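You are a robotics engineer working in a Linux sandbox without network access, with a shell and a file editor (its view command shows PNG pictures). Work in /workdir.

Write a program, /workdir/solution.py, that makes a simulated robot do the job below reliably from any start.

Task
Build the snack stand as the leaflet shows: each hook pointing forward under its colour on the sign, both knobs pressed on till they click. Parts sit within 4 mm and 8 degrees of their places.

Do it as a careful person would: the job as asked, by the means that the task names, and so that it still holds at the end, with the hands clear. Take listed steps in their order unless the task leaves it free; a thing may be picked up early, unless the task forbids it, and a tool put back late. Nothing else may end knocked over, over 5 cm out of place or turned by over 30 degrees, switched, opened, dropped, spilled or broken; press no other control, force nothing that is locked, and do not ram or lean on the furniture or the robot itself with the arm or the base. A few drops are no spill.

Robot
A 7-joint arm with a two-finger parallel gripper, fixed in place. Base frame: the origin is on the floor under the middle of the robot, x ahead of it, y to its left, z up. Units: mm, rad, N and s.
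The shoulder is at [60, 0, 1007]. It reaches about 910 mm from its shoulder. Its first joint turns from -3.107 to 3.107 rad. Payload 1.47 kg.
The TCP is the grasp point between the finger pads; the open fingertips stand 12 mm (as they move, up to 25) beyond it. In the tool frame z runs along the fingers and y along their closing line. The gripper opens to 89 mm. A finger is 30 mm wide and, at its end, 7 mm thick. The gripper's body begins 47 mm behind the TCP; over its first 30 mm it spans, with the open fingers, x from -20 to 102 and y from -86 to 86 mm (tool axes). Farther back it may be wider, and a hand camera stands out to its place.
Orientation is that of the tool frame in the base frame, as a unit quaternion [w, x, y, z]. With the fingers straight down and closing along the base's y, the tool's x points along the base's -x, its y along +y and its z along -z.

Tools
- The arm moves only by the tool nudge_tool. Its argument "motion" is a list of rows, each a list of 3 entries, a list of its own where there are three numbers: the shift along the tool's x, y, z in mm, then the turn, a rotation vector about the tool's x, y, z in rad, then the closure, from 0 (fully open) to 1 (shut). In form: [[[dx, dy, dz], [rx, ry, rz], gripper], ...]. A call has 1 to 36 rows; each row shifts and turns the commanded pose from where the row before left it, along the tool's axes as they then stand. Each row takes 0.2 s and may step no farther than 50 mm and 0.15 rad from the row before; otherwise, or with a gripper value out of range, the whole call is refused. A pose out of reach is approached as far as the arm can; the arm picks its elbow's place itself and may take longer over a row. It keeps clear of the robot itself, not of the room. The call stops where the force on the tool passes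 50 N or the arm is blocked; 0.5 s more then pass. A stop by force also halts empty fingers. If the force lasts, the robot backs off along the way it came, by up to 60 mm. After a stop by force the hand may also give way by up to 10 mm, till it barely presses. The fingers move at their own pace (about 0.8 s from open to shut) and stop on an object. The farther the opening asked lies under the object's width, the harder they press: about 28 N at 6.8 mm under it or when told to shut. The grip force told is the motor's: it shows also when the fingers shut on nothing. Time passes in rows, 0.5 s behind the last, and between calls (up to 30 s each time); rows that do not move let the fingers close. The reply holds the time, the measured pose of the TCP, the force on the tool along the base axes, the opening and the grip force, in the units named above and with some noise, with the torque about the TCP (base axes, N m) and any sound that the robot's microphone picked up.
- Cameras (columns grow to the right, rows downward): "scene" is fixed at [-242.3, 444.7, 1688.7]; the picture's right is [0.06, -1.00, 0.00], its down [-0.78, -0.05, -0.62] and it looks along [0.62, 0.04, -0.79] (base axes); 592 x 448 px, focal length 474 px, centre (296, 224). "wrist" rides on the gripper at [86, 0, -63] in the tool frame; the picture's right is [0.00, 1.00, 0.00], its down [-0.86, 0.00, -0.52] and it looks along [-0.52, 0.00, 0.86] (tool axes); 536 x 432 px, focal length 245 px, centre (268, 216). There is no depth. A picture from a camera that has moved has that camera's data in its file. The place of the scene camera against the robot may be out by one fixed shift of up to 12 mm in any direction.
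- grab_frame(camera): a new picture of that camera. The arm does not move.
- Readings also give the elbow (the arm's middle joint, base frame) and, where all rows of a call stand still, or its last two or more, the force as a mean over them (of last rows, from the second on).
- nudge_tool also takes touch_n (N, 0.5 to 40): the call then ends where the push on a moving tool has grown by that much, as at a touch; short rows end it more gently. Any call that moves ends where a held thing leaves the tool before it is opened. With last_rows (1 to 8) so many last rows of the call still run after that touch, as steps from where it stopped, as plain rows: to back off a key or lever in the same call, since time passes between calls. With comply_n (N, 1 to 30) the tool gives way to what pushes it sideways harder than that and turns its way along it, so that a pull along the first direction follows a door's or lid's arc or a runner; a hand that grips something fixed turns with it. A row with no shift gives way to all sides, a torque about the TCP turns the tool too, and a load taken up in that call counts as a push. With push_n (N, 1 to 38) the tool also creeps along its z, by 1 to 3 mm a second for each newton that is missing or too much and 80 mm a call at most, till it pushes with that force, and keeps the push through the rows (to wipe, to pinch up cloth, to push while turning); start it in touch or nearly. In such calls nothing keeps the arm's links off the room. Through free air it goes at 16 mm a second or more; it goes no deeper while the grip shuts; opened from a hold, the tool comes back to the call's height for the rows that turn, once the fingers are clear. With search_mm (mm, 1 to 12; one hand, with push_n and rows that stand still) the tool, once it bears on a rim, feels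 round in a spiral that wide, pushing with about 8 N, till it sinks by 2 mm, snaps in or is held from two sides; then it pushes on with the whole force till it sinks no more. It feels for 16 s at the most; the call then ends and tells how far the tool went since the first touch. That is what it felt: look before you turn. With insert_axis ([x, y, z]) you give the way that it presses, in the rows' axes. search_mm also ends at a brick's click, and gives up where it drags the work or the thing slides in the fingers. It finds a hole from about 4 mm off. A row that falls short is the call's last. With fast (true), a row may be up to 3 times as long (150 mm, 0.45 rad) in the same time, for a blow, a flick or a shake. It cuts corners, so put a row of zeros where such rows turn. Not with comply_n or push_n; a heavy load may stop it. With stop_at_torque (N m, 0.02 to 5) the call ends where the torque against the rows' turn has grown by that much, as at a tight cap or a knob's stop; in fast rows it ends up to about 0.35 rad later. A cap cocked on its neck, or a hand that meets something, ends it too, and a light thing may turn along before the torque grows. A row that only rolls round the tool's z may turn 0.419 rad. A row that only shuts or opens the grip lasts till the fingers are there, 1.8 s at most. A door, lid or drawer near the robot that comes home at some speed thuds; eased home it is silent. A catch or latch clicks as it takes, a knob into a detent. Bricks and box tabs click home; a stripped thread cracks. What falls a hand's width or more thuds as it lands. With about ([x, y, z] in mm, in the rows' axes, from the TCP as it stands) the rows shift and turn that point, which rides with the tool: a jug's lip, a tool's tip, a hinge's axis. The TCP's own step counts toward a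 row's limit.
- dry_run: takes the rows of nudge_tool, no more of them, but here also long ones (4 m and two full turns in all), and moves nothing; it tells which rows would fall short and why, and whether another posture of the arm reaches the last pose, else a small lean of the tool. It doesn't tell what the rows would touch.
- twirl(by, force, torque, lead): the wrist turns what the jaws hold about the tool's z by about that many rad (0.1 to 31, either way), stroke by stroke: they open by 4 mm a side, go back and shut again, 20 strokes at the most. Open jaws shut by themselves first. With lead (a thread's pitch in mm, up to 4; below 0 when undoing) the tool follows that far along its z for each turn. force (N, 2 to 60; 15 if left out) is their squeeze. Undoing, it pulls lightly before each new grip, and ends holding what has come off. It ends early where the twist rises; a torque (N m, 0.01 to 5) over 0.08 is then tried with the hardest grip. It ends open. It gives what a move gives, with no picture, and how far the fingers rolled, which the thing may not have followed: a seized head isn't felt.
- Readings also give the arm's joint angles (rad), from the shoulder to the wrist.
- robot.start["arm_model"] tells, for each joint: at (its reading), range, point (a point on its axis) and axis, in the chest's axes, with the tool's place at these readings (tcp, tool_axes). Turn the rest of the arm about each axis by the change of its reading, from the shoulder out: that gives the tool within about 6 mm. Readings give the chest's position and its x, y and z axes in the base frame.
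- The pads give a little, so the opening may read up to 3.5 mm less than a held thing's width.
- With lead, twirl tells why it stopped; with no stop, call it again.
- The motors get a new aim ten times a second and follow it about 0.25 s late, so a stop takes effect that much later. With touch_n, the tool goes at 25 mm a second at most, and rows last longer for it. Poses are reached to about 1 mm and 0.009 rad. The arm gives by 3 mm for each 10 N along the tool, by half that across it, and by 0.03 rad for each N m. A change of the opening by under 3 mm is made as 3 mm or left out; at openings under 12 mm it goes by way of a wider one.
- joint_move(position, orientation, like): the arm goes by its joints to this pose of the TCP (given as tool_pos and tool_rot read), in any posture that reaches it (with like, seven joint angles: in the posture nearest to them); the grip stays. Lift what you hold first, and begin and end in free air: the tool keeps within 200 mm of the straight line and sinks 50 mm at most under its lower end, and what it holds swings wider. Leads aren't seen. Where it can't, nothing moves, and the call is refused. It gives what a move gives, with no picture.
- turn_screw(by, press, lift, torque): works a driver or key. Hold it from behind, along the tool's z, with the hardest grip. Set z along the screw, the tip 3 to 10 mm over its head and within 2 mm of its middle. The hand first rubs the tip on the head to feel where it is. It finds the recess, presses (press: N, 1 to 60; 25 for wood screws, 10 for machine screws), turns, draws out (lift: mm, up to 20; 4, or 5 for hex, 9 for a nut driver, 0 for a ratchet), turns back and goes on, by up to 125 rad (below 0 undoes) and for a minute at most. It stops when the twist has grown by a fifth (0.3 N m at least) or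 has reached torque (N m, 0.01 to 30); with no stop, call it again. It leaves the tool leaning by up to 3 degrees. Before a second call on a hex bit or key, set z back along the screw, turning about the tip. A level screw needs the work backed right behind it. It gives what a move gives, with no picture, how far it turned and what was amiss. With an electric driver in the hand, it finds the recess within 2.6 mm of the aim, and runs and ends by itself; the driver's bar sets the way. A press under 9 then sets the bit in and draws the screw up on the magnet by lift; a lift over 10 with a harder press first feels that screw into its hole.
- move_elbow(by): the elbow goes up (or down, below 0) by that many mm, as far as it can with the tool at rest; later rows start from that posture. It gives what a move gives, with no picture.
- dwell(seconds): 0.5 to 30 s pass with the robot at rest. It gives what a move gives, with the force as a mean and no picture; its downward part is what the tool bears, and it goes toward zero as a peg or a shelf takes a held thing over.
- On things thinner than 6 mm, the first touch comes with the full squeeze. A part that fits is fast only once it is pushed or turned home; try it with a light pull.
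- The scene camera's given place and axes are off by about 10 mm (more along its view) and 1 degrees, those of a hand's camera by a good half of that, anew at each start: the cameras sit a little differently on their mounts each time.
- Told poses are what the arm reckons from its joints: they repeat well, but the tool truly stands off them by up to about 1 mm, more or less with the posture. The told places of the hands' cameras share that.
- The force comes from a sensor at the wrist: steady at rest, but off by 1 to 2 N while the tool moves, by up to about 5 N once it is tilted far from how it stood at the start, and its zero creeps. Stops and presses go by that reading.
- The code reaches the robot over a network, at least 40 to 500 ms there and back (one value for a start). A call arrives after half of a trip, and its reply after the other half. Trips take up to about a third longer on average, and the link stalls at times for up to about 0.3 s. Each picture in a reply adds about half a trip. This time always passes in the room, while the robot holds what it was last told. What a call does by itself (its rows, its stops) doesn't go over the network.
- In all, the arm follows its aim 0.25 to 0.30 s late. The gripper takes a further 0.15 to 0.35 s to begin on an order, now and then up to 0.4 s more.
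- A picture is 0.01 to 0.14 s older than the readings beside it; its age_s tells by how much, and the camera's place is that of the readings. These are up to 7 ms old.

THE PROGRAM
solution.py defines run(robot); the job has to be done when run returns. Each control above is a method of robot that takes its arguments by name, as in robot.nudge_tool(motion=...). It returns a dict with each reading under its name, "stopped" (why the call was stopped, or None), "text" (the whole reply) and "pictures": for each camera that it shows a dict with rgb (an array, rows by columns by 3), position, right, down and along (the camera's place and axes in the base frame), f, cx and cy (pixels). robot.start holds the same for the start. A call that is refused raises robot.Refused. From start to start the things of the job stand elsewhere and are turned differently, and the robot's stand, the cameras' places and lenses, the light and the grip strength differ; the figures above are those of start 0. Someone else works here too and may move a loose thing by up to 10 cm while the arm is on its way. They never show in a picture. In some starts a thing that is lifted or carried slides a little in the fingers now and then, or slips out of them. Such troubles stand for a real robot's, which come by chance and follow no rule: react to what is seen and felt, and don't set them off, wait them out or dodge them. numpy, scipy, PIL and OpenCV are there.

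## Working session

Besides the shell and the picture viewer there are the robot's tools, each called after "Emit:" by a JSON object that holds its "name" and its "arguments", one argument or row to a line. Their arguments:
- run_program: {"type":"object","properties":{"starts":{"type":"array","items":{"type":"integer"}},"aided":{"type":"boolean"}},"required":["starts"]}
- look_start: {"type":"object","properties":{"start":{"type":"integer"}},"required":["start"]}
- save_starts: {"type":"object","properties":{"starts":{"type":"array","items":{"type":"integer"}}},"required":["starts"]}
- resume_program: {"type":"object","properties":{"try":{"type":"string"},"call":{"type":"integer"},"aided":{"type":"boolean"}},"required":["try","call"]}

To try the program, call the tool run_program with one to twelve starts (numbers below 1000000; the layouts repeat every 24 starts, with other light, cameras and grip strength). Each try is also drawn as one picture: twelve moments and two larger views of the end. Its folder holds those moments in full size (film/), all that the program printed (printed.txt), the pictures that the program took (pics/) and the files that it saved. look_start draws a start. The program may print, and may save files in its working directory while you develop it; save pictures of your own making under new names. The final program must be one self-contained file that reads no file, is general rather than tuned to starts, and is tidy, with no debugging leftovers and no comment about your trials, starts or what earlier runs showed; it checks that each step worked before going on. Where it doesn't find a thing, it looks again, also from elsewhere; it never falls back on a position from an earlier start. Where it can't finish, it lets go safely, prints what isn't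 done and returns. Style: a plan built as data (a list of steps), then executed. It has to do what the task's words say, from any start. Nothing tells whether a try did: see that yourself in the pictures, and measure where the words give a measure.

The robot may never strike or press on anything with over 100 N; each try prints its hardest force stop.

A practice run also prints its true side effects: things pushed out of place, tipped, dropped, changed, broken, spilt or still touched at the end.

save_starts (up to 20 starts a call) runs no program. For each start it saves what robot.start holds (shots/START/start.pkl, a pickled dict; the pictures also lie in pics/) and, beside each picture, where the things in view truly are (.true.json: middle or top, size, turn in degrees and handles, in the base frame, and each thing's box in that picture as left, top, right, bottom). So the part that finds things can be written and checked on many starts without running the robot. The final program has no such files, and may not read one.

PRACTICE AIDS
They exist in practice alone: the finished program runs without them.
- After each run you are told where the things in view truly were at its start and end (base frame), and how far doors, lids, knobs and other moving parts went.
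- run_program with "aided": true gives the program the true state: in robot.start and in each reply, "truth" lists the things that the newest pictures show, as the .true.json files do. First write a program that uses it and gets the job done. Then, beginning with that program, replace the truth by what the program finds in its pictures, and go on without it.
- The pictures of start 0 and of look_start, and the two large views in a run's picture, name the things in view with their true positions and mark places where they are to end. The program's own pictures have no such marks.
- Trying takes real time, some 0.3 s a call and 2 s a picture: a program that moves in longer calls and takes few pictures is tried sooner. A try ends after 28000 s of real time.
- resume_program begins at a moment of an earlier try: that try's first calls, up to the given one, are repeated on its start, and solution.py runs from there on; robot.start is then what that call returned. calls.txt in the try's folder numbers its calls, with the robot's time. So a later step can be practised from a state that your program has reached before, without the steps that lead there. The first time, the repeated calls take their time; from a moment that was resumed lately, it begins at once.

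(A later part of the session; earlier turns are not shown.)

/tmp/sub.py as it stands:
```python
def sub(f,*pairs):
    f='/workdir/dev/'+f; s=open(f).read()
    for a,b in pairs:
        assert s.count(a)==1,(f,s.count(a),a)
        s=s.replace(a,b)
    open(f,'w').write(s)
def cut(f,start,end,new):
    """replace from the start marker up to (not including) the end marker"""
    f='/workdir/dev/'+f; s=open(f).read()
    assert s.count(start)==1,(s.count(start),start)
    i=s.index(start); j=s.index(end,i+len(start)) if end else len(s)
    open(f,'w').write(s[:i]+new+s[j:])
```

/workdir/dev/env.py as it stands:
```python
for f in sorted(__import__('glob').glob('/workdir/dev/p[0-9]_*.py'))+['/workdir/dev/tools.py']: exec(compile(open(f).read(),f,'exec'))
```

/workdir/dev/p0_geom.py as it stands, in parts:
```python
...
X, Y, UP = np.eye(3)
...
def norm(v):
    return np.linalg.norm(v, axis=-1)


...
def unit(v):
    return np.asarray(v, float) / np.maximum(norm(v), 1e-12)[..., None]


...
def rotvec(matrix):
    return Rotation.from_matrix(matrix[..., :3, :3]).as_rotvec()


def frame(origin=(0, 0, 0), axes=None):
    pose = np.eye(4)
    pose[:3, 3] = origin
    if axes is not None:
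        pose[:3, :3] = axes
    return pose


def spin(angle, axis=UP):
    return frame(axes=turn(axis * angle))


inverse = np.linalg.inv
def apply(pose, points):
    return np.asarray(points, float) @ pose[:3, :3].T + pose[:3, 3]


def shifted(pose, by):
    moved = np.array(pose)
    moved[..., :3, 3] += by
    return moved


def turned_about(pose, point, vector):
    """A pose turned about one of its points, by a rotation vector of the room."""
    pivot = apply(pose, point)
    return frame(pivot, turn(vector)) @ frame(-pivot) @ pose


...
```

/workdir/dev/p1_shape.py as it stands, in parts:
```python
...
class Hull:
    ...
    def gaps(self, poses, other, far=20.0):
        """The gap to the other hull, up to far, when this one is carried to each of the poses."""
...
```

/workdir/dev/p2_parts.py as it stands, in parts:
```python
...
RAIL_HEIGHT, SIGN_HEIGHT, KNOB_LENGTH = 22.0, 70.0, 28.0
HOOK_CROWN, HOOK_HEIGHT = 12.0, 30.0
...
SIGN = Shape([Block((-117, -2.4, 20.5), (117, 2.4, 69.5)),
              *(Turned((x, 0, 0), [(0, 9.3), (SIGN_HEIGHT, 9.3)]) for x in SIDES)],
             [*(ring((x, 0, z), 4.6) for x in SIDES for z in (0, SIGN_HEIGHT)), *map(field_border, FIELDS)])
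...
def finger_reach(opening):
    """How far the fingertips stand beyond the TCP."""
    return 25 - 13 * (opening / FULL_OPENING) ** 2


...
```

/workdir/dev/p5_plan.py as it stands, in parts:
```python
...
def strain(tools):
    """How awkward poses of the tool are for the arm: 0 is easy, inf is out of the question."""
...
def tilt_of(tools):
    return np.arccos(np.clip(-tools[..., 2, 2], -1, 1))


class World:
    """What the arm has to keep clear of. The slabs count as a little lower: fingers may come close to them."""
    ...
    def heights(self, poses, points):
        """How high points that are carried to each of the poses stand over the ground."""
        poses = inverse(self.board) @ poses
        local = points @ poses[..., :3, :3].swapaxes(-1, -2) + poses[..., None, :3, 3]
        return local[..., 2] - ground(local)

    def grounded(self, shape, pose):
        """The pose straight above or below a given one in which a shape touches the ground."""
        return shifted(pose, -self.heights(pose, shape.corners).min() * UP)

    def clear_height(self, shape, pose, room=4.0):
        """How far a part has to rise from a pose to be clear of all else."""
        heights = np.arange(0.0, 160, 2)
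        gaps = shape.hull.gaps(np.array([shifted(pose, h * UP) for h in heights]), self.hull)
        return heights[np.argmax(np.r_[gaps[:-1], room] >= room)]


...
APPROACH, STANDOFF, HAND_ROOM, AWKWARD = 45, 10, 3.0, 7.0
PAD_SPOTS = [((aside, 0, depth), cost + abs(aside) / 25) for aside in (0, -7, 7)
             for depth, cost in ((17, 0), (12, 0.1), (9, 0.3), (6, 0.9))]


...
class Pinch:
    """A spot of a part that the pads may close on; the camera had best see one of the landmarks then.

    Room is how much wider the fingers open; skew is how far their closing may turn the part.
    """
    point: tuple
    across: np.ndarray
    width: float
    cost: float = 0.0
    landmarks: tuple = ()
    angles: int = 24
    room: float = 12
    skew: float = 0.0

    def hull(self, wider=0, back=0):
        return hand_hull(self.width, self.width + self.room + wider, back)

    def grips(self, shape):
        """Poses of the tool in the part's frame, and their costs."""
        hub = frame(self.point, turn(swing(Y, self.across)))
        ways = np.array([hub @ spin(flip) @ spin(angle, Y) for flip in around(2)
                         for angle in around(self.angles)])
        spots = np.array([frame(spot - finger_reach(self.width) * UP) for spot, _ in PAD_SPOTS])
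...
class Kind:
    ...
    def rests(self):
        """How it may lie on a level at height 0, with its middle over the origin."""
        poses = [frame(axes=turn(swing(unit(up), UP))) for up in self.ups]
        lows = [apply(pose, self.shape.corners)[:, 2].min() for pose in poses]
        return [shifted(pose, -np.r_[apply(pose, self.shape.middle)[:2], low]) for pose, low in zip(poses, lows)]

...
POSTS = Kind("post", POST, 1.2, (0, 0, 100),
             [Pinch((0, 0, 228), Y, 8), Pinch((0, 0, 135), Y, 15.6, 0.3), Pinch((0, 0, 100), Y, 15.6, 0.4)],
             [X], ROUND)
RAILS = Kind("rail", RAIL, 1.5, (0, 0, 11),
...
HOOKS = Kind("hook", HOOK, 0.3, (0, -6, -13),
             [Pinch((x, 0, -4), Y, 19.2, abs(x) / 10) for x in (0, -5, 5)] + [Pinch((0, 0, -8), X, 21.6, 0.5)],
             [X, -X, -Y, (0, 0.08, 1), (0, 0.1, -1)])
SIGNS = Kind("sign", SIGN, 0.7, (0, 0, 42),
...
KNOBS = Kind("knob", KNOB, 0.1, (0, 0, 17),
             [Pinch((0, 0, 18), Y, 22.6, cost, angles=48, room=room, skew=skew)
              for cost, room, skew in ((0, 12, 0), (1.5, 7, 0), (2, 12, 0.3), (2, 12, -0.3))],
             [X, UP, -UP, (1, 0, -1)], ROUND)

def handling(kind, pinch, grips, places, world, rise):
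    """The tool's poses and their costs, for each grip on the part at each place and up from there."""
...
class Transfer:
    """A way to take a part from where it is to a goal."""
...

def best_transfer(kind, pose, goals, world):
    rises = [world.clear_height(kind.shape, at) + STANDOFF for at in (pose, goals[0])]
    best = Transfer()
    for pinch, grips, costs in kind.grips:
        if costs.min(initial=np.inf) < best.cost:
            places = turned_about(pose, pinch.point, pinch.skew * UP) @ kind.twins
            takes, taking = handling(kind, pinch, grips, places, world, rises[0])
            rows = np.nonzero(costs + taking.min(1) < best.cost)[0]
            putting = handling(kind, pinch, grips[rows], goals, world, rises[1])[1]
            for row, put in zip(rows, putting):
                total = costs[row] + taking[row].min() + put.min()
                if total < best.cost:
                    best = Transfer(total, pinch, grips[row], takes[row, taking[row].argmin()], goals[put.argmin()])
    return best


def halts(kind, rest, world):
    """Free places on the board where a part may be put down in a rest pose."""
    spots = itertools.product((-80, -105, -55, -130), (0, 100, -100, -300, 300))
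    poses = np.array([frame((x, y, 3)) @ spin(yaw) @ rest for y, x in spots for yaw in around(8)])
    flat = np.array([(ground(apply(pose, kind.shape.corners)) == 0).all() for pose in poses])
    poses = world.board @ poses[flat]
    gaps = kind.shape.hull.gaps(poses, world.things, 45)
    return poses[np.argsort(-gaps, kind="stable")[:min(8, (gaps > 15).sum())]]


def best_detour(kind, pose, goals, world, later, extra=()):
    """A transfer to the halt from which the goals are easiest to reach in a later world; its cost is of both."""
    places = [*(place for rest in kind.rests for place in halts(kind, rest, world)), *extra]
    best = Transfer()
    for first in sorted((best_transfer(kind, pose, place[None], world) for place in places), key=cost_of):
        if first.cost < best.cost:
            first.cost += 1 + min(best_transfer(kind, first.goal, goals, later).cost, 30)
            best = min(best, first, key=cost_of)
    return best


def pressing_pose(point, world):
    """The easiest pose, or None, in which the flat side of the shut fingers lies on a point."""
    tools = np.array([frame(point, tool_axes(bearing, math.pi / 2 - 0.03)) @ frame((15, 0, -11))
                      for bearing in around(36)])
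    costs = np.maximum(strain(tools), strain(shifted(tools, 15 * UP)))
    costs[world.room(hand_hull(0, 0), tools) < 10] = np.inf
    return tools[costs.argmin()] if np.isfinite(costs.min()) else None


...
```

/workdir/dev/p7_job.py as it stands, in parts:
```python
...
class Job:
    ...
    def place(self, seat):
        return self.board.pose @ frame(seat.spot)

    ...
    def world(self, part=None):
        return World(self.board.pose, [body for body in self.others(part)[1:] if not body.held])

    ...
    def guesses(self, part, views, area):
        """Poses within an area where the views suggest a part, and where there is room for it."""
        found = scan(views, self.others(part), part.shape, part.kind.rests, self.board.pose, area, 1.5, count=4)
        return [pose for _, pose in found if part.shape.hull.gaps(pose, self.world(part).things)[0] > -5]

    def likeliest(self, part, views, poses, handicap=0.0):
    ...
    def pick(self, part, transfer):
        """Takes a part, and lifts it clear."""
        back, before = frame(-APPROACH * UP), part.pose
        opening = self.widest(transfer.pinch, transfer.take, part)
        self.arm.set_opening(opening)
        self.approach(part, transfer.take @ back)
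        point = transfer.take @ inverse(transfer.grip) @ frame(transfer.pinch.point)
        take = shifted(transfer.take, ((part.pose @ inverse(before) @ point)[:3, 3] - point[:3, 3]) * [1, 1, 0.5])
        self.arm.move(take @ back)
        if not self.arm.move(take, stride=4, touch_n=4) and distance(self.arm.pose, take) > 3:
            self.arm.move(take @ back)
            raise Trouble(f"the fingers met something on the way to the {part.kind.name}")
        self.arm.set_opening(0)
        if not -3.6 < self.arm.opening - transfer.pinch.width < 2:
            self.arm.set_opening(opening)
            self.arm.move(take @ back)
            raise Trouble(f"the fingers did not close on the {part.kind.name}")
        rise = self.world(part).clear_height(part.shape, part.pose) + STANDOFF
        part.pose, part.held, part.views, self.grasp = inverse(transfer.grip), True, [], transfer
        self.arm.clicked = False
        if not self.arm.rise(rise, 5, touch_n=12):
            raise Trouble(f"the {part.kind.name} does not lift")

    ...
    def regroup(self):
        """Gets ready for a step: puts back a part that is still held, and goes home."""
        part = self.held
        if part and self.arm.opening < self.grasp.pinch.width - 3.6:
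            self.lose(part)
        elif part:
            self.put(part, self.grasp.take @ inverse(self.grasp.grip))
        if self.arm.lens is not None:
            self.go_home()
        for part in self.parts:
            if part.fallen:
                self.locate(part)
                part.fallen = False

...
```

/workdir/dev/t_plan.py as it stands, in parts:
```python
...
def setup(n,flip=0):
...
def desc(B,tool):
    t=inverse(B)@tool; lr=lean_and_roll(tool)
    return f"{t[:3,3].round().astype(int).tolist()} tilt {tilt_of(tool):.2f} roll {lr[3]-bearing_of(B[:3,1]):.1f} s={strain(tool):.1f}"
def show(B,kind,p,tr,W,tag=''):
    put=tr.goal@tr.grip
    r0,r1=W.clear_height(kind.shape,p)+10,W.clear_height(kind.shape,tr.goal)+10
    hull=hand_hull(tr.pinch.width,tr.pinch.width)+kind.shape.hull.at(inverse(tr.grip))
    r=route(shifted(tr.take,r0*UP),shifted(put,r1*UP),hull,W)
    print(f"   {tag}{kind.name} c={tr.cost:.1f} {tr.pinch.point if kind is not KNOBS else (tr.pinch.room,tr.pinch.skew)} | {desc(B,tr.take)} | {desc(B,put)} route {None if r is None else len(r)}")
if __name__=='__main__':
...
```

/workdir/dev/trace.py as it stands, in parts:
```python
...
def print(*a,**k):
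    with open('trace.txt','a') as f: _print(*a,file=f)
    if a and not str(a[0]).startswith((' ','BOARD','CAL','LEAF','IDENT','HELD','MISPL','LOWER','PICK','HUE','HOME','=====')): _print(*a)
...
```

```bash
cd /workdir/dev; cp -r /workdir/dev /tmp/dev_bak_ctx8; cat > /tmp/e1.py <<'EOF'
exec(open('/tmp/sub.py').read())
sub('p5_plan.py',
('''             for depth, cost in ((17, 0), (12, 0.1), (9, 0.3), (6, 0.9))]
''','''             for depth, cost in ((17, 0), (12, 0.1), (9, 0.3), (6, 0.9))] + [((-11, 0, 4), 1.6), ((11, 0, 4), 1.6)]
'''),
('''    Room is how much wider the fingers open; skew is how far their closing may turn the part.
''','''    Room is how much wider the fingers open. In a rough pinch the part may turn as they close.
'''),
('''    skew: float = 0.0

''','''    rough: bool = False

    def holds(self, opening):
        return self.width * (0.6 if self.rough else 1) - 3.6 < opening < self.width + 2

'''),
('''             [Pinch((0, 0, 228), Y, 8), Pinch((0, 0, 135), Y, 15.6, 0.3), Pinch((0, 0, 100), Y, 15.6, 0.4)],
''','''             [Pinch((0, 0, 228), Y, 8), *(Pinch((0, 0, z), Y, 15.6, cost) for z, cost in ((135, 0.3), (100, 0.4), (70, 1))),
              *(Pinch((0, 0, z), Y, width, 2, room=8, rough=True) for z, width in ((100, 15.6), (30, 15.6), (190, 8)))],
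'''),
('''             [Pinch((x, 0, -4), Y, 19.2, abs(x) / 10) for x in (0, -5, 5)] + [Pinch((0, 0, -8), X, 21.6, 0.5)],
''','''             [*(Pinch((x, 0, -4), Y, 19.2, abs(x) / 10) for x in (0, -5, 5)), Pinch((0, 0, -8), X, 21.6, 0.5),
              Pinch((0, 0, -22), X, 21.6, 1), Pinch((0, 0, -HOOK_HEIGHT / 2), UP, HOOK_HEIGHT, 1),
              *(Pinch((0, y, -20.4), way, 2.6, 3, rough=True) for y in (-32, -60) for way in (X, UP))],
'''),
('''             [Pinch((0, 0, 18), Y, 22.6, cost, angles=48, room=room, skew=skew)
              for cost, room, skew in ((0, 12, 0), (1.5, 7, 0), (2, 12, 0.3), (2, 12, -0.3))],
''','''             [*(Pinch((0, 0, 18.5), Y, 22.6, cost, angles=48, room=room) for cost, room in ((0, 12), (1.5, 7))),
              *(Pinch((0, 0, 14.5), way, way @ (0, 22, KNOB_LENGTH), cost, room=7, rough=True)
                for way, cost in zip(unit([UP, (0, 3, 1), (0, 1, 2), (0, 6, 5)]), (2, 2, 3, 3)))],
'''))
cut('p5_plan.py','def best_transfer(','def halts(','''def best_transfers(kind, pose, targets, world, rough=False):
    """For each target, which is a set of goals, the best transfer to one of them."""
    rises = [world.clear_height(kind.shape, at[0]) + STANDOFF for at in (*targets, [pose])]
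    best = [Transfer() for _ in targets]
    for pinch, grips, costs in kind.grips:
        if (rough or not pinch.rough) and any(costs.min(initial=np.inf) < transfer.cost for transfer in best):
            takes, taking = handling(kind, pinch, grips, pose @ kind.twins, world, rises[-1])
            for k, goals in enumerate(targets):
                rows = np.nonzero(costs + taking.min(1) < best[k].cost)[0]
                for row, put in zip(rows, handling(kind, pinch, grips[rows], goals, world, rises[k])[1]):
                    cost, take = costs[row] + taking[row].min() + put.min(), takes[row, taking[row].argmin()]
                    best[k] = min(best[k], Transfer(cost, pinch, grips[row], take, goals[put.argmin()]), key=cost_of)
    return best


def best_transfer(kind, pose, goals, world):
    return best_transfers(kind, pose, [goals], world)[0]


''')
cut('p5_plan.py','def best_detour(','def pressing_pose(','''def best_detour(kind, pose, goals, world, later, extra=()):
    """A transfer to the halt from which the goals are easiest to reach in a later world; its cost is of both.

    Where no halt leads to the goals, it is one at which the part stands most nearly upright.
    """
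    places = [*(place for rest in kind.rests for place in halts(kind, rest, world)), *extra]
    best = Transfer()
    for first in sorted(best_transfers(kind, pose, [place[None] for place in places], world, True), key=cost_of):
        if first.cost + 1 < best.cost:
            first.cost += 1 + min(best_transfer(kind, first.goal, goals, later).cost, 40 - 10 * first.goal[2, 2])
            best = min(best, first, key=cost_of)
    return best


''')
sub('p5_plan.py',
('''    def clear_height(self, shape, pose, room=4.0):''','''    def propped(self, shape, pose):
        """A pose on the ground if it has room; else the lowest ones in which the shape leans on what is there."""
        if shape.hull.gaps(pose, self.things)[0] > -3:
            return [pose]
        found, level = [], pose[:3, :3].T[np.argsort(np.abs(pose[2, :3]))[:2]]
        for hinge in (*level, *-level):
            poses = np.array([self.grounded(shape, turned_about(pose, shape.middle, angle * hinge))
                              for angle in np.geomspace(0.04, 1, 16)])
            found += list(poses[shape.hull.gaps(poses, self.things) > -1.5][:1])
        return sorted(found, key=lambda pose: apply(pose, shape.middle)[2])[:2]

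    def clear_height(self, shape, pose, room=4.0):'''))
sub('p7_job.py',
('''        return [pose for _, pose in found if part.shape.hull.gaps(pose, self.world(part).things)[0] > -5]
''','''        return [propped for _, pose in found for propped in self.world(part).propped(part.shape, pose)]
'''),
('''        """Poses within an area where the views suggest a part, and where there is room for it."""''',
 '''        """Poses within an area where the views suggest a part."""'''),
('''        if not -3.6 < self.arm.opening - transfer.pinch.width < 2:''','''        if not transfer.pinch.holds(self.arm.opening):'''),
('''        if part and self.arm.opening < self.grasp.pinch.width - 3.6:''','''        if part and not self.grasp.pinch.holds(self.arm.opening):'''))
EOF
python3 /tmp/e1.py; sed -i 's/(tr.pinch.room,tr.pinch.skew)/(tr.pinch.room,tr.pinch.across.round(1).tolist())/' t_plan.py
cat > t_fall.py <<'EOF'
"""t_fall.py seed count kinds...: can the planner recover parts from random fallen poses?"""
exec(open('/workdir/dev/t_plan.py').read().split("if __name__")[0])
import time,pickle
def case(seed,name):
    r=np.random.default_rng(seed); n=int(r.choice([0,1,2,5,6,7,12,17,22,23]))
    B,fixed,parts,seats=setup(n)
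    ks=[k for k,(kind,_) in enumerate(parts) if kind.name==name]; k=int(r.choice(ks)); kind,p=parts[k]
    start=apply(inverse(B),p.middle)
    for (_,q),s in zip(parts[:k],seats): q.pose=B@frame(s)
    W=World(B,fixed+[q for _,q in parts if q is not p])
    while True:
        at=start+r.random()*(np.array(seats[k])+[0,-30,0]-start); sp={'post':90,'rail':40,'sign':50,'hook':55,'knob':90}[name]
        at=np.r_[at[:2]+sp*r.normal(size=2),0]
        if at[1]<-170 or at[1]>240 or abs(at[0])>520: continue
        rest=kind.rests[r.integers(len(kind.rests))]
        if name=='sign': rest=kind.rests[r.integers(1,3)]
        if name=='knob' and r.random()<.5: rest=kind.rests[0]
        pose=W.grounded(kind.shape,B@frame(at)@spin(r.random()*7)@rest)
        ps=W.propped(kind.shape,pose)
        if ps and (ps[0] is pose and kind.shape.hull.gaps(pose,W.things)[0]>-1 or ps[0] is not pose and name!='knob' and norm(rotvec(inverse(pose)@ps[0]))<.45): break
    return n,B,kind,ps[0],B@frame(seats[k])@kind.twins,W,ps[0] is not pose
if __name__=='__main__':
  for seed in range(int(sys.argv[1]),int(sys.argv[1])+int(sys.argv[2])):
    for name in sys.argv[3:]:
        n,B,kind,pose,goals,W,lean=case(seed,name); t=time.time(); txt=f"{name} seed {seed} n={n} at {apply(inverse(B),apply(pose,kind.shape.middle)).round().tolist()} up {pose[2,:3].round(2).tolist()} {'lean' if lean else ''}:"
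        for hop in range(4):
            tr=best_transfer(kind,pose,goals,W)
            if tr.cost>AWKWARD:
                d=best_detour(kind,pose,goals,W,W,[goals[0]@spin(math.pi)])
                if d.cost<tr.cost: txt+=f" via({d.cost:.0f},{d.pinch.point},{'R' if d.pinch.rough else ''})"; pose=d.goal; continue
            txt+=' NOGRIP' if tr.goal is None else f' ok {tr.cost:.1f}'; break
        else: txt+=' LOOP'
        print(txt,f'{time.time()-t:.0f}s',flush=True)
EOF
export OMP_NUM_THREADS=1; (timeout 560 python3 t_fall.py 0 30 post hook knob > /tmp/f1.txt 2>&1 &) ; timeout 560 python3 t_fall.py 0 30 rail sign > /tmp/f2.txt 2>&1; sleep 5; wc -l /tmp/f[12].txt; grep -hv ": ok" /tmp/f1.txt /tmp/f2.txt | sort | cut -c1-190
```

```text
   90 /tmp/f1.txt
   60 /tmp/f2.txt
  150 total
hook seed 0 n=22 at [135.0, -6.0, 12.0] up [0.0, 0.1, -1.0] : via(52,(0, 0, -22),) via(47,(0, -60, -20.4),R) via(6,(0, 0, -8),) ok 0.5 5s
hook seed 1 n=6 at [29.0, -6.0, 11.0] up [-1.0, 0.0, 0.0] : via(4,(-5, 0, -4),) ok 0.4 1s
hook seed 10 n=17 at [203.0, 9.0, 28.0] up [0.0, -0.24, -0.97] lean: via(53,(0, 0, -22),) via(52,(0, 0, -22),) via(52,(0, 0, -22),) via(52,(0, 0, -22),) LOOP 6s
hook seed 11 n=1 at [214.0, -6.0, 55.0] up [0.0, -1.0, 0.0] : via(12,(0, -60, -20.4),R) ok 3.9 2s
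hook seed 12 n=12 at [-13.0, 105.0, 60.0] up [0.0, -1.0, 0.0] : via(11,(0, -60, -20.4),R) ok 3.4 2s
hook seed 14 n=1 at [127.0, -152.0, 2.0] up [-1.0, 0.0, 0.0] : via(6,(-5, 0, -4),) ok 3.2 1s
hook seed 15 n=23 at [38.0, 1.0, 60.0] up [0.0, -1.0, 0.0] : via(10,(0, -60, -20.4),R) ok 0.8 2s
hook seed 16 n=7 at [177.0, 72.0, 23.0] up [0.98, -0.22, 0.0] lean: via(45,(0, -60, -20.4),R) via(5,(0, 0, -8),) ok 0.4 4s
hook seed 18 n=22 at [96.0, -18.0, 16.0] up [0.0, 0.1, -1.0] : via(46,(0, 0, -22),) via(6,(0, 0, -8),) ok 0.5 3s
hook seed 19 n=7 at [38.0, 29.0, 60.0] up [0.0, -1.0, 0.0] : via(44,(0, -60, -20.4),R) via(5,(0, 0, -8),) ok 0.4 3s
hook seed 2 n=22 at [214.0, -131.0, 11.0] up [-1.0, 0.0, 0.0] : via(5,(-5, 0, -4),) ok 0.4 2s
hook seed 20 n=22 at [240.0, 36.0, 32.0] up [-0.91, -0.41, 0.0] lean: via(45,(0, 0, -15.0),) via(5,(-5, 0, -4),) ok 0.4 3s
hook seed 21 n=5 at [63.0, 125.0, 24.0] up [-0.94, 0.34, 0.0] lean: via(8,(0, 0, -15.0),) ok 3.2 1s
hook seed 22 n=17 at [97.0, -41.0, 16.0] up [1.0, 0.0, 0.0] : via(5,(5, 0, -4),) ok 0.5 2s
hook seed 23 n=0 at [151.0, -92.0, 19.0] up [0.94, 0.34, 0.0] lean: via(6,(5, 0, -4),) ok 0.7 2s
hook seed 24 n=5 at [125.0, 3.0, 60.0] up [0.0, -1.0, 0.0] : via(7,(0, 0, -8),) ok 0.5 2s
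hook seed 26 n=22 at [224.0, 83.0, 12.0] up [0.0, 0.08, 1.0] : NOGRIP 1s
hook seed 27 n=0 at [277.0, -55.0, 55.0] up [0.0, -1.0, 0.0] : via(9,(0, -32, -20.4),R) ok 0.9 3s
hook seed 29 n=23 at [134.0, 14.0, 60.0] up [0.0, -1.0, 0.0] : via(11,(0, -60, -20.4),R) ok 3.6 3s
hook seed 4 n=17 at [273.0, 60.0, 55.0] up [0.0, -1.0, 0.0] : via(8,(0, -60, -20.4),R) ok 0.5 2s
hook seed 5 n=12 at [84.0, -16.0, 16.0] up [-1.0, 0.0, 0.0] : via(5,(-5, 0, -4),) ok 3.1 1s
hook seed 6 n=6 at [-3.0, -0.0, 60.0] up [0.0, -1.0, 0.0] : via(7,(0, 0, -8),) ok 0.4 1s
hook seed 7 n=23 at [7.0, 11.0, 16.0] up [1.0, 0.0, 0.0] : via(44,(0, 0, -15.0),) via(6,(5, 0, -4),) ok 0.8 3s
hook seed 8 n=17 at [259.0, 45.0, 25.0] up [-0.96, -0.27, 0.0] lean: via(43,(0, 0, -15.0),) via(4,(0, 0, -4),) ok 0.5 3s
hook seed 9 n=6 at [138.0, 38.0, 32.0] up [0.0, 0.48, 0.88] lean: via(3,(0, 0, -8),) ok 0.4 1s
knob seed 10 n=17 at [-111.0, 181.0, 2.0] up [1.0, 0.0, 0.0] : NOGRIP 1s
knob seed 12 n=12 at [-58.0, 123.0, 16.0] up [1.0, 0.0, 0.0] : via(7,(0, 0, 18.5),) ok 2.7 5s
knob seed 13 n=22 at [161.0, 39.0, 11.0] up [1.0, 0.0, 0.0] : via(7,(0, 0, 14.5),R) ok 2.2 5s
knob seed 14 n=1 at [35.0, 54.0, 19.0] up [0.0, 0.0, -1.0] : via(50,(0, 0, 18.5),) via(5,(0, 0, 18.5),) ok 2.2 20s
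knob seed 15 n=23 at [-6.0, -48.0, 11.0] up [1.0, 0.0, 0.0] : via(6,(0, 0, 18.5),) ok 2.9 7s
knob seed 16 n=7 at [70.0, 39.0, 16.0] up [1.0, 0.0, 0.0] : via(11,(0, 0, 14.5),R) ok 2.5 3s
knob seed 17 n=17 at [-99.0, 48.0, 16.0] up [1.0, 0.0, 0.0] : via(9,(0, 0, 14.5),R) ok 2.6 5s
knob seed 18 n=22 at [-26.0, -84.0, 15.0] up [0.71, 0.0, -0.71] : via(6,(0, 0, 18.5),) ok 2.2 10s
knob seed 2 n=22 at [32.0, -37.0, 11.0] up [1.0, 0.0, 0.0] : via(5,(0, 0, 18.5),) ok 2.2 7s
knob seed 21 n=5 at [-21.0, 121.0, 19.0] up [0.0, 0.0, 1.0] : via(6,(0, 0, 18.5),) ok 0.5 9s
knob seed 23 n=0 at [-60.0, 107.0, 16.0] up [1.0, 0.0, 0.0] : NOGRIP 1s
knob seed 26 n=22 at [82.0, 63.0, 20.0] up [0.71, 0.0, -0.71] : via(54,(0, 0, 18.5),) via(5,(0, 0, 18.5),) ok 2.2 22s
knob seed 28 n=12 at [95.0, -1.0, 16.0] up [1.0, 0.0, 0.0] : via(6,(0, 0, 18.5),) ok 2.7 9s
knob seed 4 n=17 at [172.0, 183.0, 2.0] up [1.0, 0.0, 0.0] : NOGRIP 1s
knob seed 5 n=12 at [87.0, 69.0, 16.0] up [1.0, 0.0, 0.0] : via(12,(0, 0, 14.5),R) ok 2.9 3s
knob seed 8 n=17 at [-244.0, 36.0, 11.0] up [1.0, 0.0, 0.0] : via(4,(0, 0, 18.5),) ok 2.2 8s
knob seed 9 n=6 at [-40.0, -17.0, 19.0] up [0.0, 0.0, -1.0] : via(50,(0, 0, 18.5),) via(5,(0, 0, 18.5),) ok 2.2 22s
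post seed 10 n=17 at [369.0, 182.0, -1.0] up [1.0, 0.0, 0.0] : via(10,(0, 0, 30),R) ok 3.0 2s
post seed 16 n=7 at [330.0, 186.0, 29.0] up [0.96, 0.0, -0.27] lean: via(7,(0, 0, 100),) ok 2.9 4s
post seed 8 n=17 at [-243.0, 39.0, 13.0] up [1.0, 0.0, 0.0] : via(9,(0, 0, 30),R) ok 3.0 3s
rail seed 0 n=22 at [21.0, 110.0, 23.0] up [0.08, 1.0, 0.0] lean: via(8,(-45, 0, 11),) ok 4.7 6s
rail seed 2 n=22 at [-212.0, 107.0, 23.0] up [0.08, 1.0, 0.0] lean: NOGRIP 2s
rail seed 3 n=22 at [-110.0, 96.0, 57.0] up [-0.34, -0.0, 0.94] lean: via(6,(-45, 0, 16),) ok 2.1 7s
sign seed 0 n=22 at [-69.0, 31.0, 14.0] up [0.0, 1.0, 0.0] : via(46,(98, 0, 45),) via(43,(45, 0, 45),) via(43,(45, 0, 45),) via(43,(45, 0, 45),) LOOP 10s
sign seed 1 n=6 at [2.0, 4.0, 14.0] up [0.0, -1.0, 0.0] : via(45,(-70, 0, 45),) via(43,(-45, 0, 45),) via(43,(-45, 0, 45),) via(43,(-45, 0, 45),) LOOP 10s
sign seed 10 n=17 at [-273.0, 75.0, 31.0] up [0.18, 0.98, 0.0] lean: via(42,(-45, 0, 45),) via(43,(-45, 0, 45),) via(43,(-45, 0, 45),) via(43,(-45, 0, 45),) LOOP 12s
sign seed 11 n=1 at [-86.0, 39.0, 14.0] up [0.0, -1.0, 0.0] : via(44,(-70, 0, 45),) via(43,(-45, 0, 45),) via(43,(-45, 0, 45),) via(43,(-45, 0, 45),) LOOP 10s
sign seed 12 n=12 at [21.0, 106.0, 24.0] up [0.09, 1.0, 0.0] lean: via(44,(98, 0, 45),) via(43,(45, 0, 45),) via(43,(45, 0, 45),) via(43,(45, 0, 45),) LOOP 10s
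sign seed 13 n=22 at [-39.0, 142.0, 29.0] up [-0.12, 0.99, 0.0] lean: via(43,(-70, 0, 45),) via(43,(-45, 0, 45),) via(43,(-45, 0, 45),) via(43,(-45, 0, 45),) LOOP 10s
sign seed 14 n=1 at [-267.0, -83.0, 11.0] up [0.0, -1.0, 0.04] lean: via(43,(45, 0, 45),) via(43,(45, 0, 45),) via(43,(45, 0, 45),) via(43,(45, 0, 45),) LOOP 9s
sign seed 15 n=23 at [-126.0, 21.0, 28.0] up [0.0, -0.91, 0.41] lean: NOGRIP 1s
sign seed 16 n=7 at [21.0, 96.0, 23.0] up [0.08, -1.0, 0.0] lean: via(44,(98, 0, 45),) via(43,(45, 0, 45),) via(43,(45, 0, 45),) via(43,(45, 0, 45),) LOOP 9s
sign seed 17 n=17 at [-275.0, -1.0, 24.0] up [0.12, -0.99, 0.0] lean: via(42,(45, 0, 45),) via(43,(45, 0, 45),) via(43,(45, 0, 45),) via(43,(45, 0, 45),) LOOP 11s
sign seed 18 n=22 at [-50.0, 12.0, 14.0] up [0.0, 1.0, 0.0] : via(44,(70, 0, 45),) via(43,(45, 0, 45),) via(43,(45, 0, 45),) via(43,(45, 0, 45),) LOOP 10s
sign seed 19 n=7 at [-264.0, 18.0, 24.0] up [-0.12, 0.99, 0.0] lean: via(42,(-45, 0, 45),) via(43,(-45, 0, 45),) via(43,(-45, 0, 45),) via(43,(-45, 0, 45),) LOOP 9s
sign seed 2 n=22 at [-228.0, -59.0, 15.0] up [0.05, -1.0, 0.0] lean: via(43,(-45, 0, 45),) via(43,(-45, 0, 45),) via(43,(-45, 0, 45),) via(43,(-45, 0, 45),) LOOP 10s
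sign seed 20 n=22 at [-311.0, 11.0, 9.0] up [0.0, 1.0, 0.0] : via(43,(-45, 0, 45),) via(43,(-45, 0, 45),) via(43,(-45, 0, 45),) via(43,(-45, 0, 45),) LOOP 10s
sign seed 21 n=5 at [-206.0, 150.0, 61.0] up [0.41, -0.91, 0.0] lean: via(43,(-45, 0, 45),) via(43,(-45, 0, 45),) via(43,(-45, 0, 45),) via(43,(-45, 0, 45),) LOOP 10s
sign seed 22 n=17 at [-301.0, 31.0, 14.0] up [-0.04, -1.0, 0.0] lean: via(42,(-45, 0, 45),) via(43,(-45, 0, 45),) via(43,(-45, 0, 45),) via(43,(-45, 0, 45),) LOOP 11s
sign seed 23 n=0 at [-109.0, -50.0, 9.0] up [0.0, -1.0, 0.0] : via(44,(70, 0, 45),) via(43,(45, 0, 45),) via(43,(45, 0, 45),) via(43,(45, 0, 45),) LOOP 4s
sign seed 24 n=5 at [-234.0, 55.0, 31.0] up [-0.18, -0.98, 0.0] lean: via(42,(-45, 0, 45),) via(43,(-45, 0, 45),) via(43,(-45, 0, 45),) via(43,(-45, 0, 45),) LOOP 11s
sign seed 25 n=7 at [-321.0, -54.0, 9.0] up [0.0, -1.0, 0.0] : via(43,(45, 0, 45),) via(43,(45, 0, 45),) via(43,(45, 0, 45),) via(43,(45, 0, 45),) LOOP 9s
sign seed 26 n=22 at [-168.0, 140.0, 61.0] up [-0.41, 0.91, 0.0] lean: via(43,(45, 0, 45),) via(43,(45, 0, 45),) via(43,(45, 0, 45),) via(43,(45, 0, 45),) LOOP 10s
sign seed 27 n=0 at [-154.0, 9.0, 27.0] up [-0.14, -0.99, 0.0] lean: via(43,(-70, 0, 45),) via(43,(45, 0, 45),) via(43,(45, 0, 45),) via(43,(45, 0, 45),) LOOP 4s
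sign seed 28 n=12 at [-18.0, 10.0, 27.0] up [0.14, -0.99, 0.0] lean: via(44,(-98, 0, 45),) via(43,(-45, 0, 45),) via(43,(-45, 0, 45),) via(43,(-45, 0, 45),) LOOP 10s
sign seed 29 n=23 at [-154.0, 57.0, 29.0] up [-0.12, 0.99, 0.0] lean: via(44,(-70, 0, 45),) via(44,(-70, 0, 45),) via(44,(-70, 0, 45),) via(44,(-70, 0, 45),) LOOP 3s
sign seed 3 n=22 at [-204.0, 34.0, 14.0] up [0.0, -1.0, 0.0] : via(42,(45, 0, 45),) via(43,(45, 0, 45),) via(43,(45, 0, 45),) via(43,(45, 0, 45),) LOOP 12s
sign seed 4 n=17 at [-51.0, -12.0, 14.0] up [0.0, -1.0, 0.0] : via(44,(-45, 0, 45),) via(43,(-45, 0, 45),) via(43,(-45, 0, 45),) via(43,(-45, 0, 45),) LOOP 13s
sign seed 5 n=12 at [-214.0, 102.0, 61.0] up [-0.41, -0.91, 0.0] lean: via(43,(45, 0, 45),) via(43,(45, 0, 45),) via(43,(45, 0, 45),) via(43,(45, 0, 45),) LOOP 11s
sign seed 6 n=6 at [-321.0, 57.0, 21.0] up [0.09, -1.0, 0.0] lean: via(43,(-45, 0, 45),) via(43,(-45, 0, 45),) via(43,(-45, 0, 45),) via(43,(-45, 0, 45),) LOOP 10s
sign seed 7 n=23 at [-44.0, 24.0, 14.0] up [0.0, -1.0, 0.0] : NOGRIP 1s
sign seed 8 n=17 at [-148.0, 21.0, 14.0] up [0.0, -1.0, 0.0] : via(44,(-98, 0, 45),) via(43,(-45, 0, 45),) via(43,(-45, 0, 45),) via(43,(-45, 0, 45),) LOOP 10s
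sign seed 9 n=6 at [-293.0, 96.0, 24.0] up [-0.12, 0.99, 0.0] lean: via(42,(-45, 0, 45),) via(43,(-45, 0, 45),) via(43,(-45, 0, 45),) via(43,(-45, 0, 45),) LOOP 12s
```

```bash
cd /workdir/dev; cat > /tmp/a.py <<'EOF'
exec(open('/workdir/dev/t_fall.py').read().split("if __name__=='__main__':\n  for seed")[0])
for seed in (23,25,5,7):
    n,B,kind,pose,goals,W,lean=case(seed,'sign'); print('n',n)
    for x in (39,-39,45,105):
        pinch=Pinch((x,0,45),UP,49,0.5,room=8); grips,costs=pinch.grips(SIGN)
        for lift in (0,15,30):
            g=shifted(goals,lift*UP)
            tools,c=handling(kind,pinch,grips,g,W,W.clear_height(SIGN,g[0])+10)
            k=np.argmin(c[:,0]+costs)
            print(x,lift,len(grips),'finite',np.isfinite(c).sum(),'best %.1f'%(c[k,0]+costs[k]),desc(B,tools[k,0]),'min strain %.1f'%strain(tools).min(), 'room',W.room(pinch.hull(back=45),tools[:,0]).max().round(1))
for seed in (10,23,4):
    n,B,kind,pose,goals,W,lean=case(seed,'knob'); print('knob n',n,rel(B,pose))
    for pinch,grips,costs in kind.grips:
        tools=(pose@kind.twins@grips[:,None]).reshape(-1,4,4); tools=tools[tilt_of(tools)<1.3]
        tips=np.array([(x, y, finger_reach(pinch.width)) for x in (-15, 15) for y in (-24, 24)])
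        tools=tools[W.heights(tools,tips).min(-1)>.5]
        s=strain(tools); r=W.room(pinch.hull(back=45),tools[::3]); print(pinch.across.round(2),len(tools),np.isfinite(s).sum(),r.max().round(1),r[np.isfinite(s[::3])].max().round(1))
EOF
OMP_NUM_THREADS=1 python3 /tmp/a.py
```

```text
n 0
39 0 370 finite 0 best inf [39, 104, 232] tilt 1.57 roll -1.6 s=inf min strain 0.5 room 3.5
39 15 370 finite 64 best 2.1 [39, 96, 248] tilt 1.57 roll -1.6 s=0.4 min strain 0.4 room 11.2
39 30 370 finite 177 best 2.0 [39, 96, 262] tilt 1.57 roll -1.6 s=0.4 min strain 0.4 room 20.0
-39 0 370 finite 0 best inf [-39, 104, 232] tilt 1.57 roll -1.6 s=inf min strain 0.4 room 3.5
-39 15 370 finite 64 best 2.1 [-39, 96, 248] tilt 1.57 roll -1.6 s=0.4 min strain 0.4 room 11.2
-39 30 370 finite 177 best 2.0 [-39, 96, 262] tilt 1.57 roll -1.6 s=0.4 min strain 0.3 room 20.0
45 0 380 finite 0 best inf [45, 104, 232] tilt 1.57 roll -1.6 s=inf min strain 0.5 room 2.7
45 15 380 finite 64 best 2.3 [45, 96, 248] tilt 1.57 roll -1.6 s=0.4 min strain 0.4 room 11.2
45 30 380 finite 182 best 2.0 [45, 96, 262] tilt 1.57 roll -1.6 s=0.4 min strain 0.4 room 20.0
105 0 72 finite 0 best inf [98, 104, 232] tilt 1.57 roll -1.6 s=inf min strain 0.5 room -2.5
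105 15 72 finite 22 best 2.6 [98, 96, 248] tilt 1.57 roll 1.6 s=0.4 min strain 0.4 room 6.5
105 30 72 finite 30 best 2.4 [98, 96, 262] tilt 1.57 roll 1.6 s=0.4 min strain 0.4 room 11.4
n 7
39 0 370 finite 0 best inf [39, 104, 232] tilt 1.57 roll -1.6 s=inf min strain 0.7 room 3.5
39 15 370 finite 64 best 2.4 [39, 96, 248] tilt 1.57 roll 1.6 s=0.6 min strain 0.6 room 11.2
39 30 370 finite 177 best 2.2 [39, 96, 262] tilt 1.57 roll 1.6 s=0.5 min strain 0.5 room 20.0
-39 0 370 finite 0 best inf [-39, 104, 232] tilt 1.57 roll -1.6 s=inf min strain 0.7 room 3.5
-39 15 370 finite 64 best 2.4 [-39, 96, 248] tilt 1.57 roll -1.6 s=0.6 min strain 0.6 room 11.2
-39 30 370 finite 177 best 2.2 [-39, 96, 262] tilt 1.57 roll -1.6 s=0.5 min strain 0.5 room 20.0
45 0 380 finite 0 best inf [45, 104, 232] tilt 1.57 roll -1.6 s=inf min strain 0.7 room 2.7
45 15 380 finite 64 best 2.5 [45, 96, 248] tilt 1.57 roll 1.6 s=0.6 min strain 0.6 room 11.2
45 30 380 finite 182 best 2.2 [45, 96, 262] tilt 1.57 roll 1.6 s=0.5 min strain 0.5 room 20.0
105 0 72 finite 0 best inf [98, 104, 232] tilt 1.57 roll -1.6 s=inf min strain 0.7 room -2.5
105 15 72 finite 22 best 2.9 [98, 96, 248] tilt 1.57 roll 1.6 s=0.6 min strain 0.6 room 6.5
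105 30 72 finite 29 best 2.6 [98, 96, 262] tilt 1.57 roll 1.6 s=0.5 min strain 0.5 room 11.4
n 12
39 0 370 finite 0 best inf [39, 104, 232] tilt 1.57 roll -1.6 s=inf min strain 0.7 room 3.5
39 15 370 finite 18 best 3.1 [40, 96, 248] tilt 1.57 roll 1.8 s=1.1 min strain 0.7 room 11.2
39 30 370 finite 177 best 2.7 [41, 96, 262] tilt 1.57 roll 2.1 s=0.7 min strain 0.7 room 20.0
-39 0 370 finite 0 best inf [-39, 104, 232] tilt 1.57 roll -1.6 s=inf min strain 0.9 room 3.5
-39 15 370 finite 20 best 3.1 [-40, 96, 248] tilt 1.57 roll -1.8 s=1.1 min strain 0.9 room 11.2
-39 30 370 finite 177 best 2.9 [-36, 97, 262] tilt 1.57 roll 2.4 s=0.9 min strain 0.9 room 20.0
45 0 380 finite 0 best inf [45, 104, 232] tilt 1.57 roll -1.6 s=inf min strain 0.7 room 2.7
45 15 380 finite 12 best 3.4 [39, 94, 248] tilt 1.57 roll 1.8 s=1.1 min strain 0.7 room 11.2
45 30 380 finite 182 best 2.7 [47, 96, 262] tilt 1.57 roll 2.1 s=0.8 min strain 0.7 room 20.0
105 0 72 finite 0 best inf [98, 104, 232] tilt 1.57 roll -1.6 s=inf min strain 1.0 room -2.5
105 15 72 finite 22 best 3.5 [98, 96, 248] tilt 1.57 roll 1.6 s=1.0 min strain 1.0 room 6.5
105 30 72 finite 29 best 3.2 [98, 96, 262] tilt 1.57 roll 1.6 s=0.9 min strain 0.8 room 11.4
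n 23
39 0 370 finite 0 best inf [39, 104, 232] tilt 1.57 roll -1.6 s=inf min strain 0.6 room 3.5
39 15 370 finite 10 best 3.6 [38, 96, 248] tilt 1.57 roll -1.8 s=1.5 min strain 0.6 room 11.2
39 30 370 finite 133 best 2.7 [42, 97, 262] tilt 1.57 roll 2.4 s=0.7 min strain 0.6 room 20.0
-39 0 370 finite 0 best inf [-39, 104, 232] tilt 1.57 roll -1.6 s=inf min strain 0.7 room 3.5
-39 15 370 finite 29 best 2.6 [-41, 91, 248] tilt 1.57 roll -1.8 s=0.7 min strain 0.7 room 11.2
-39 30 370 finite 145 best 2.4 [-40, 96, 262] tilt 1.57 roll -1.8 s=0.7 min strain 0.7 room 20.0
45 0 380 finite 0 best inf [45, 104, 232] tilt 1.57 roll -1.6 s=inf min strain 0.6 room 2.7
45 15 380 finite 12 best 3.8 [44, 96, 248] tilt 1.57 roll -1.8 s=1.6 min strain 0.6 room 11.2
45 30 380 finite 146 best 2.8 [48, 97, 262] tilt 1.57 roll 2.4 s=0.7 min strain 0.6 room 20.0
105 0 72 finite 0 best inf [98, 104, 232] tilt 1.57 roll -1.6 s=inf min strain 0.8 room -2.5
105 15 72 finite 1 best 5.3 [96, 82, 248] tilt 1.57 roll -2.6 s=1.6 min strain 0.8 room 6.5
105 30 72 finite 7 best 4.2 [97, 98, 262] tilt 1.57 roll -1.8 s=1.5 min strain 0.8 room 11.4
knob n 17 ([-109.8, 166.6, 2.2], [-1127, -1260, -1127])
[0. 1. 0.] 424 208 -22.3 -22.3
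[0. 1. 0.] 424 208 -22.3 -22.3Traceback (most recent call last):
  File "/tmp/a.py", line 17, in <module>
    s=strain(tools); r=W.room(pinch.hull(back=45),tools[::3]); print(pinch.across.round(2),len(tools),np.isfinite(s).sum(),r.max().round(1),r[np.isfinite(s[::3])].max().round(1))
                                                                                                                           ~~~~~^^
    return umr_maximum(a, axis, None, out, keepdims, initial, where)
ValueError: zero-size array to reduction operation maximum which has no identity
```

```bash
cd /workdir/dev; cat > /tmp/a.py <<'EOF'
exec(open('/workdir/dev/t_fall.py').read().split("if __name__=='__main__':\n  for seed")[0])
for seed,name in ((10,'knob'),(23,'knob'),(4,'knob'),(26,'hook'),(10,'hook'),(2,'rail'),(7,'sign')):
    n,B,kind,pose,goals,W,lean=case(seed,name); print(name,'n',n,rel(B,pose),(inverse(B)@pose)[:3,2].round(2))
    for pinch,grips,costs in kind.grips:
        tools=(pose@kind.twins@grips[:,None]).reshape(-1,4,4); tools=tools[tilt_of(tools)<1.3]
        sp=(pinch.width+pinch.room)/2+7
        tips=np.array([(x, y, finger_reach(pinch.width)) for x in (-15, 15) for y in (-sp, sp)])
        tools=tools[W.heights(tools,tips).min(-1)>.5]
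        if not len(tools): continue
        s=strain(tools); r=W.room(pinch.hull(back=45),tools); r0=W.room(pinch.hull(),tools); f=np.isfinite(s)
        if r.max()>-3: print('  ',pinch.point,pinch.across.round(2),len(tools),f.sum(),r.max().round(1),r[f].max(initial=-99).round(1),r0[f].max(initial=-99).round(1))
EOF
OMP_NUM_THREADS=1 python3 /tmp/a.py
```

```text
knob n 17 ([-109.8, 166.6, 2.2], [-1127, -1260, -1127]) [-0.11  0.99  0.  ]
knob n 0 ([-73.7, 105.3, 16.2], [-2142, -164, -2142]) [0.99 0.15 0.  ]
   (0, 0, 14.5) [0. 0. 1.] 2688 1008 8.0 8.0 8.0
   (0, 0, 14.5) [0.   0.45 0.89] 514 342 3.2 3.2 4.5
knob n 17 ([183.3, 174.0, 2.2], [-524, -1506, -524]) [-0.78  0.62  0.  ]
   (0, 0, 18.5) [0. 1. 0.] 372 224 0.6 -1.9 -1.9
   (0, 0, 18.5) [0. 1. 0.] 440 268 2.5 2.0 2.0
   (0, 0, 14.5) [0. 0. 1.] 2016 1152 2.0 -10.4 -10.4
   (0, 0, 14.5) [0.   0.95 0.32] 118 70 2.5 2.5 2.5
   (0, 0, 14.5) [0.   0.45 0.89] 248 111 2.9 2.9 2.9
   (0, 0, 14.5) [0.   0.77 0.64] 124 70 3.4 3.4 3.4
hook n 22 ([252.5, 49.3, 30.7], [35, -98, -2443]) [-0.05  0.06  1.  ]
   (0, 0, -4) [0. 1. 0.] 150 112 3.5 2.4 2.4
   (-5, 0, -4) [0. 1. 0.] 160 98 3.8 3.8 3.8
   (5, 0, -4) [0. 1. 0.] 160 132 1.2 1.2 1.2
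   (0, 0, -8) [1. 0. 0.] 221 203 2.9 2.9 2.9
   (0, 0, -22) [1. 0. 0.] 29 27 2.1 2.1 2.1
   (0, -32, -20.4) [1. 0. 0.] 10 8 -2.1 -2.1 -2.1
hook n 17 ([235.8, -14.2, 2.3], [-2597, -1338, 163]) [-0.2   0.14 -0.97]
   (0, 0, -8) [1. 0. 0.] 42 42 4.5 4.5 4.5
   (0, 0, -22) [1. 0. 0.] 218 218 8.4 8.4 8.4
   (0, -32, -20.4) [1. 0. 0.] 128 128 -0.4 -0.4 -0.4
   (0, -60, -20.4) [1. 0. 0.] 262 262 -0.6 -0.6 -0.6
rail n 22 ([-216.5, 97.4, 23.4], [489, 2015, 2046]) [0.39 0.92 0.  ]
   (-45, 0, 11) [0. 0. 1.] 680 512 3.5 3.5 3.5
   (45, 0, 11) [0. 0. 1.] 680 512 3.5 3.5 3.5
   (0, 0, 11) [0. 0. 1.] 592 460 2.0 2.0 2.0
   (-70, 0, 11) [0. 0. 1.] 580 350 -0.6 -0.6 -0.6
   (70, 0, 11) [0. 0. 1.] 580 350 -0.6 -0.6 -0.6
   (-98, 0, 11) [0. 0. 1.] 566 282 1.5 1.5 1.5
   (98, 0, 11) [0. 0. 1.] 566 282 1.5 1.5 1.5
sign n 23 ([-49.9, -10.1, 14.3], [-1567, 132, -132]) [0.17 0.99 0.  ]
   (0, 0, 45) [0. 0. 1.] 26 26 -0.6 -0.6 -0.6
   (70, 0, 45) [0. 0. 1.] 28 28 0.3 0.3 5.8
   (98, 0, 45) [0. 0. 1.] 16 16 4.8 4.8 5.6
```

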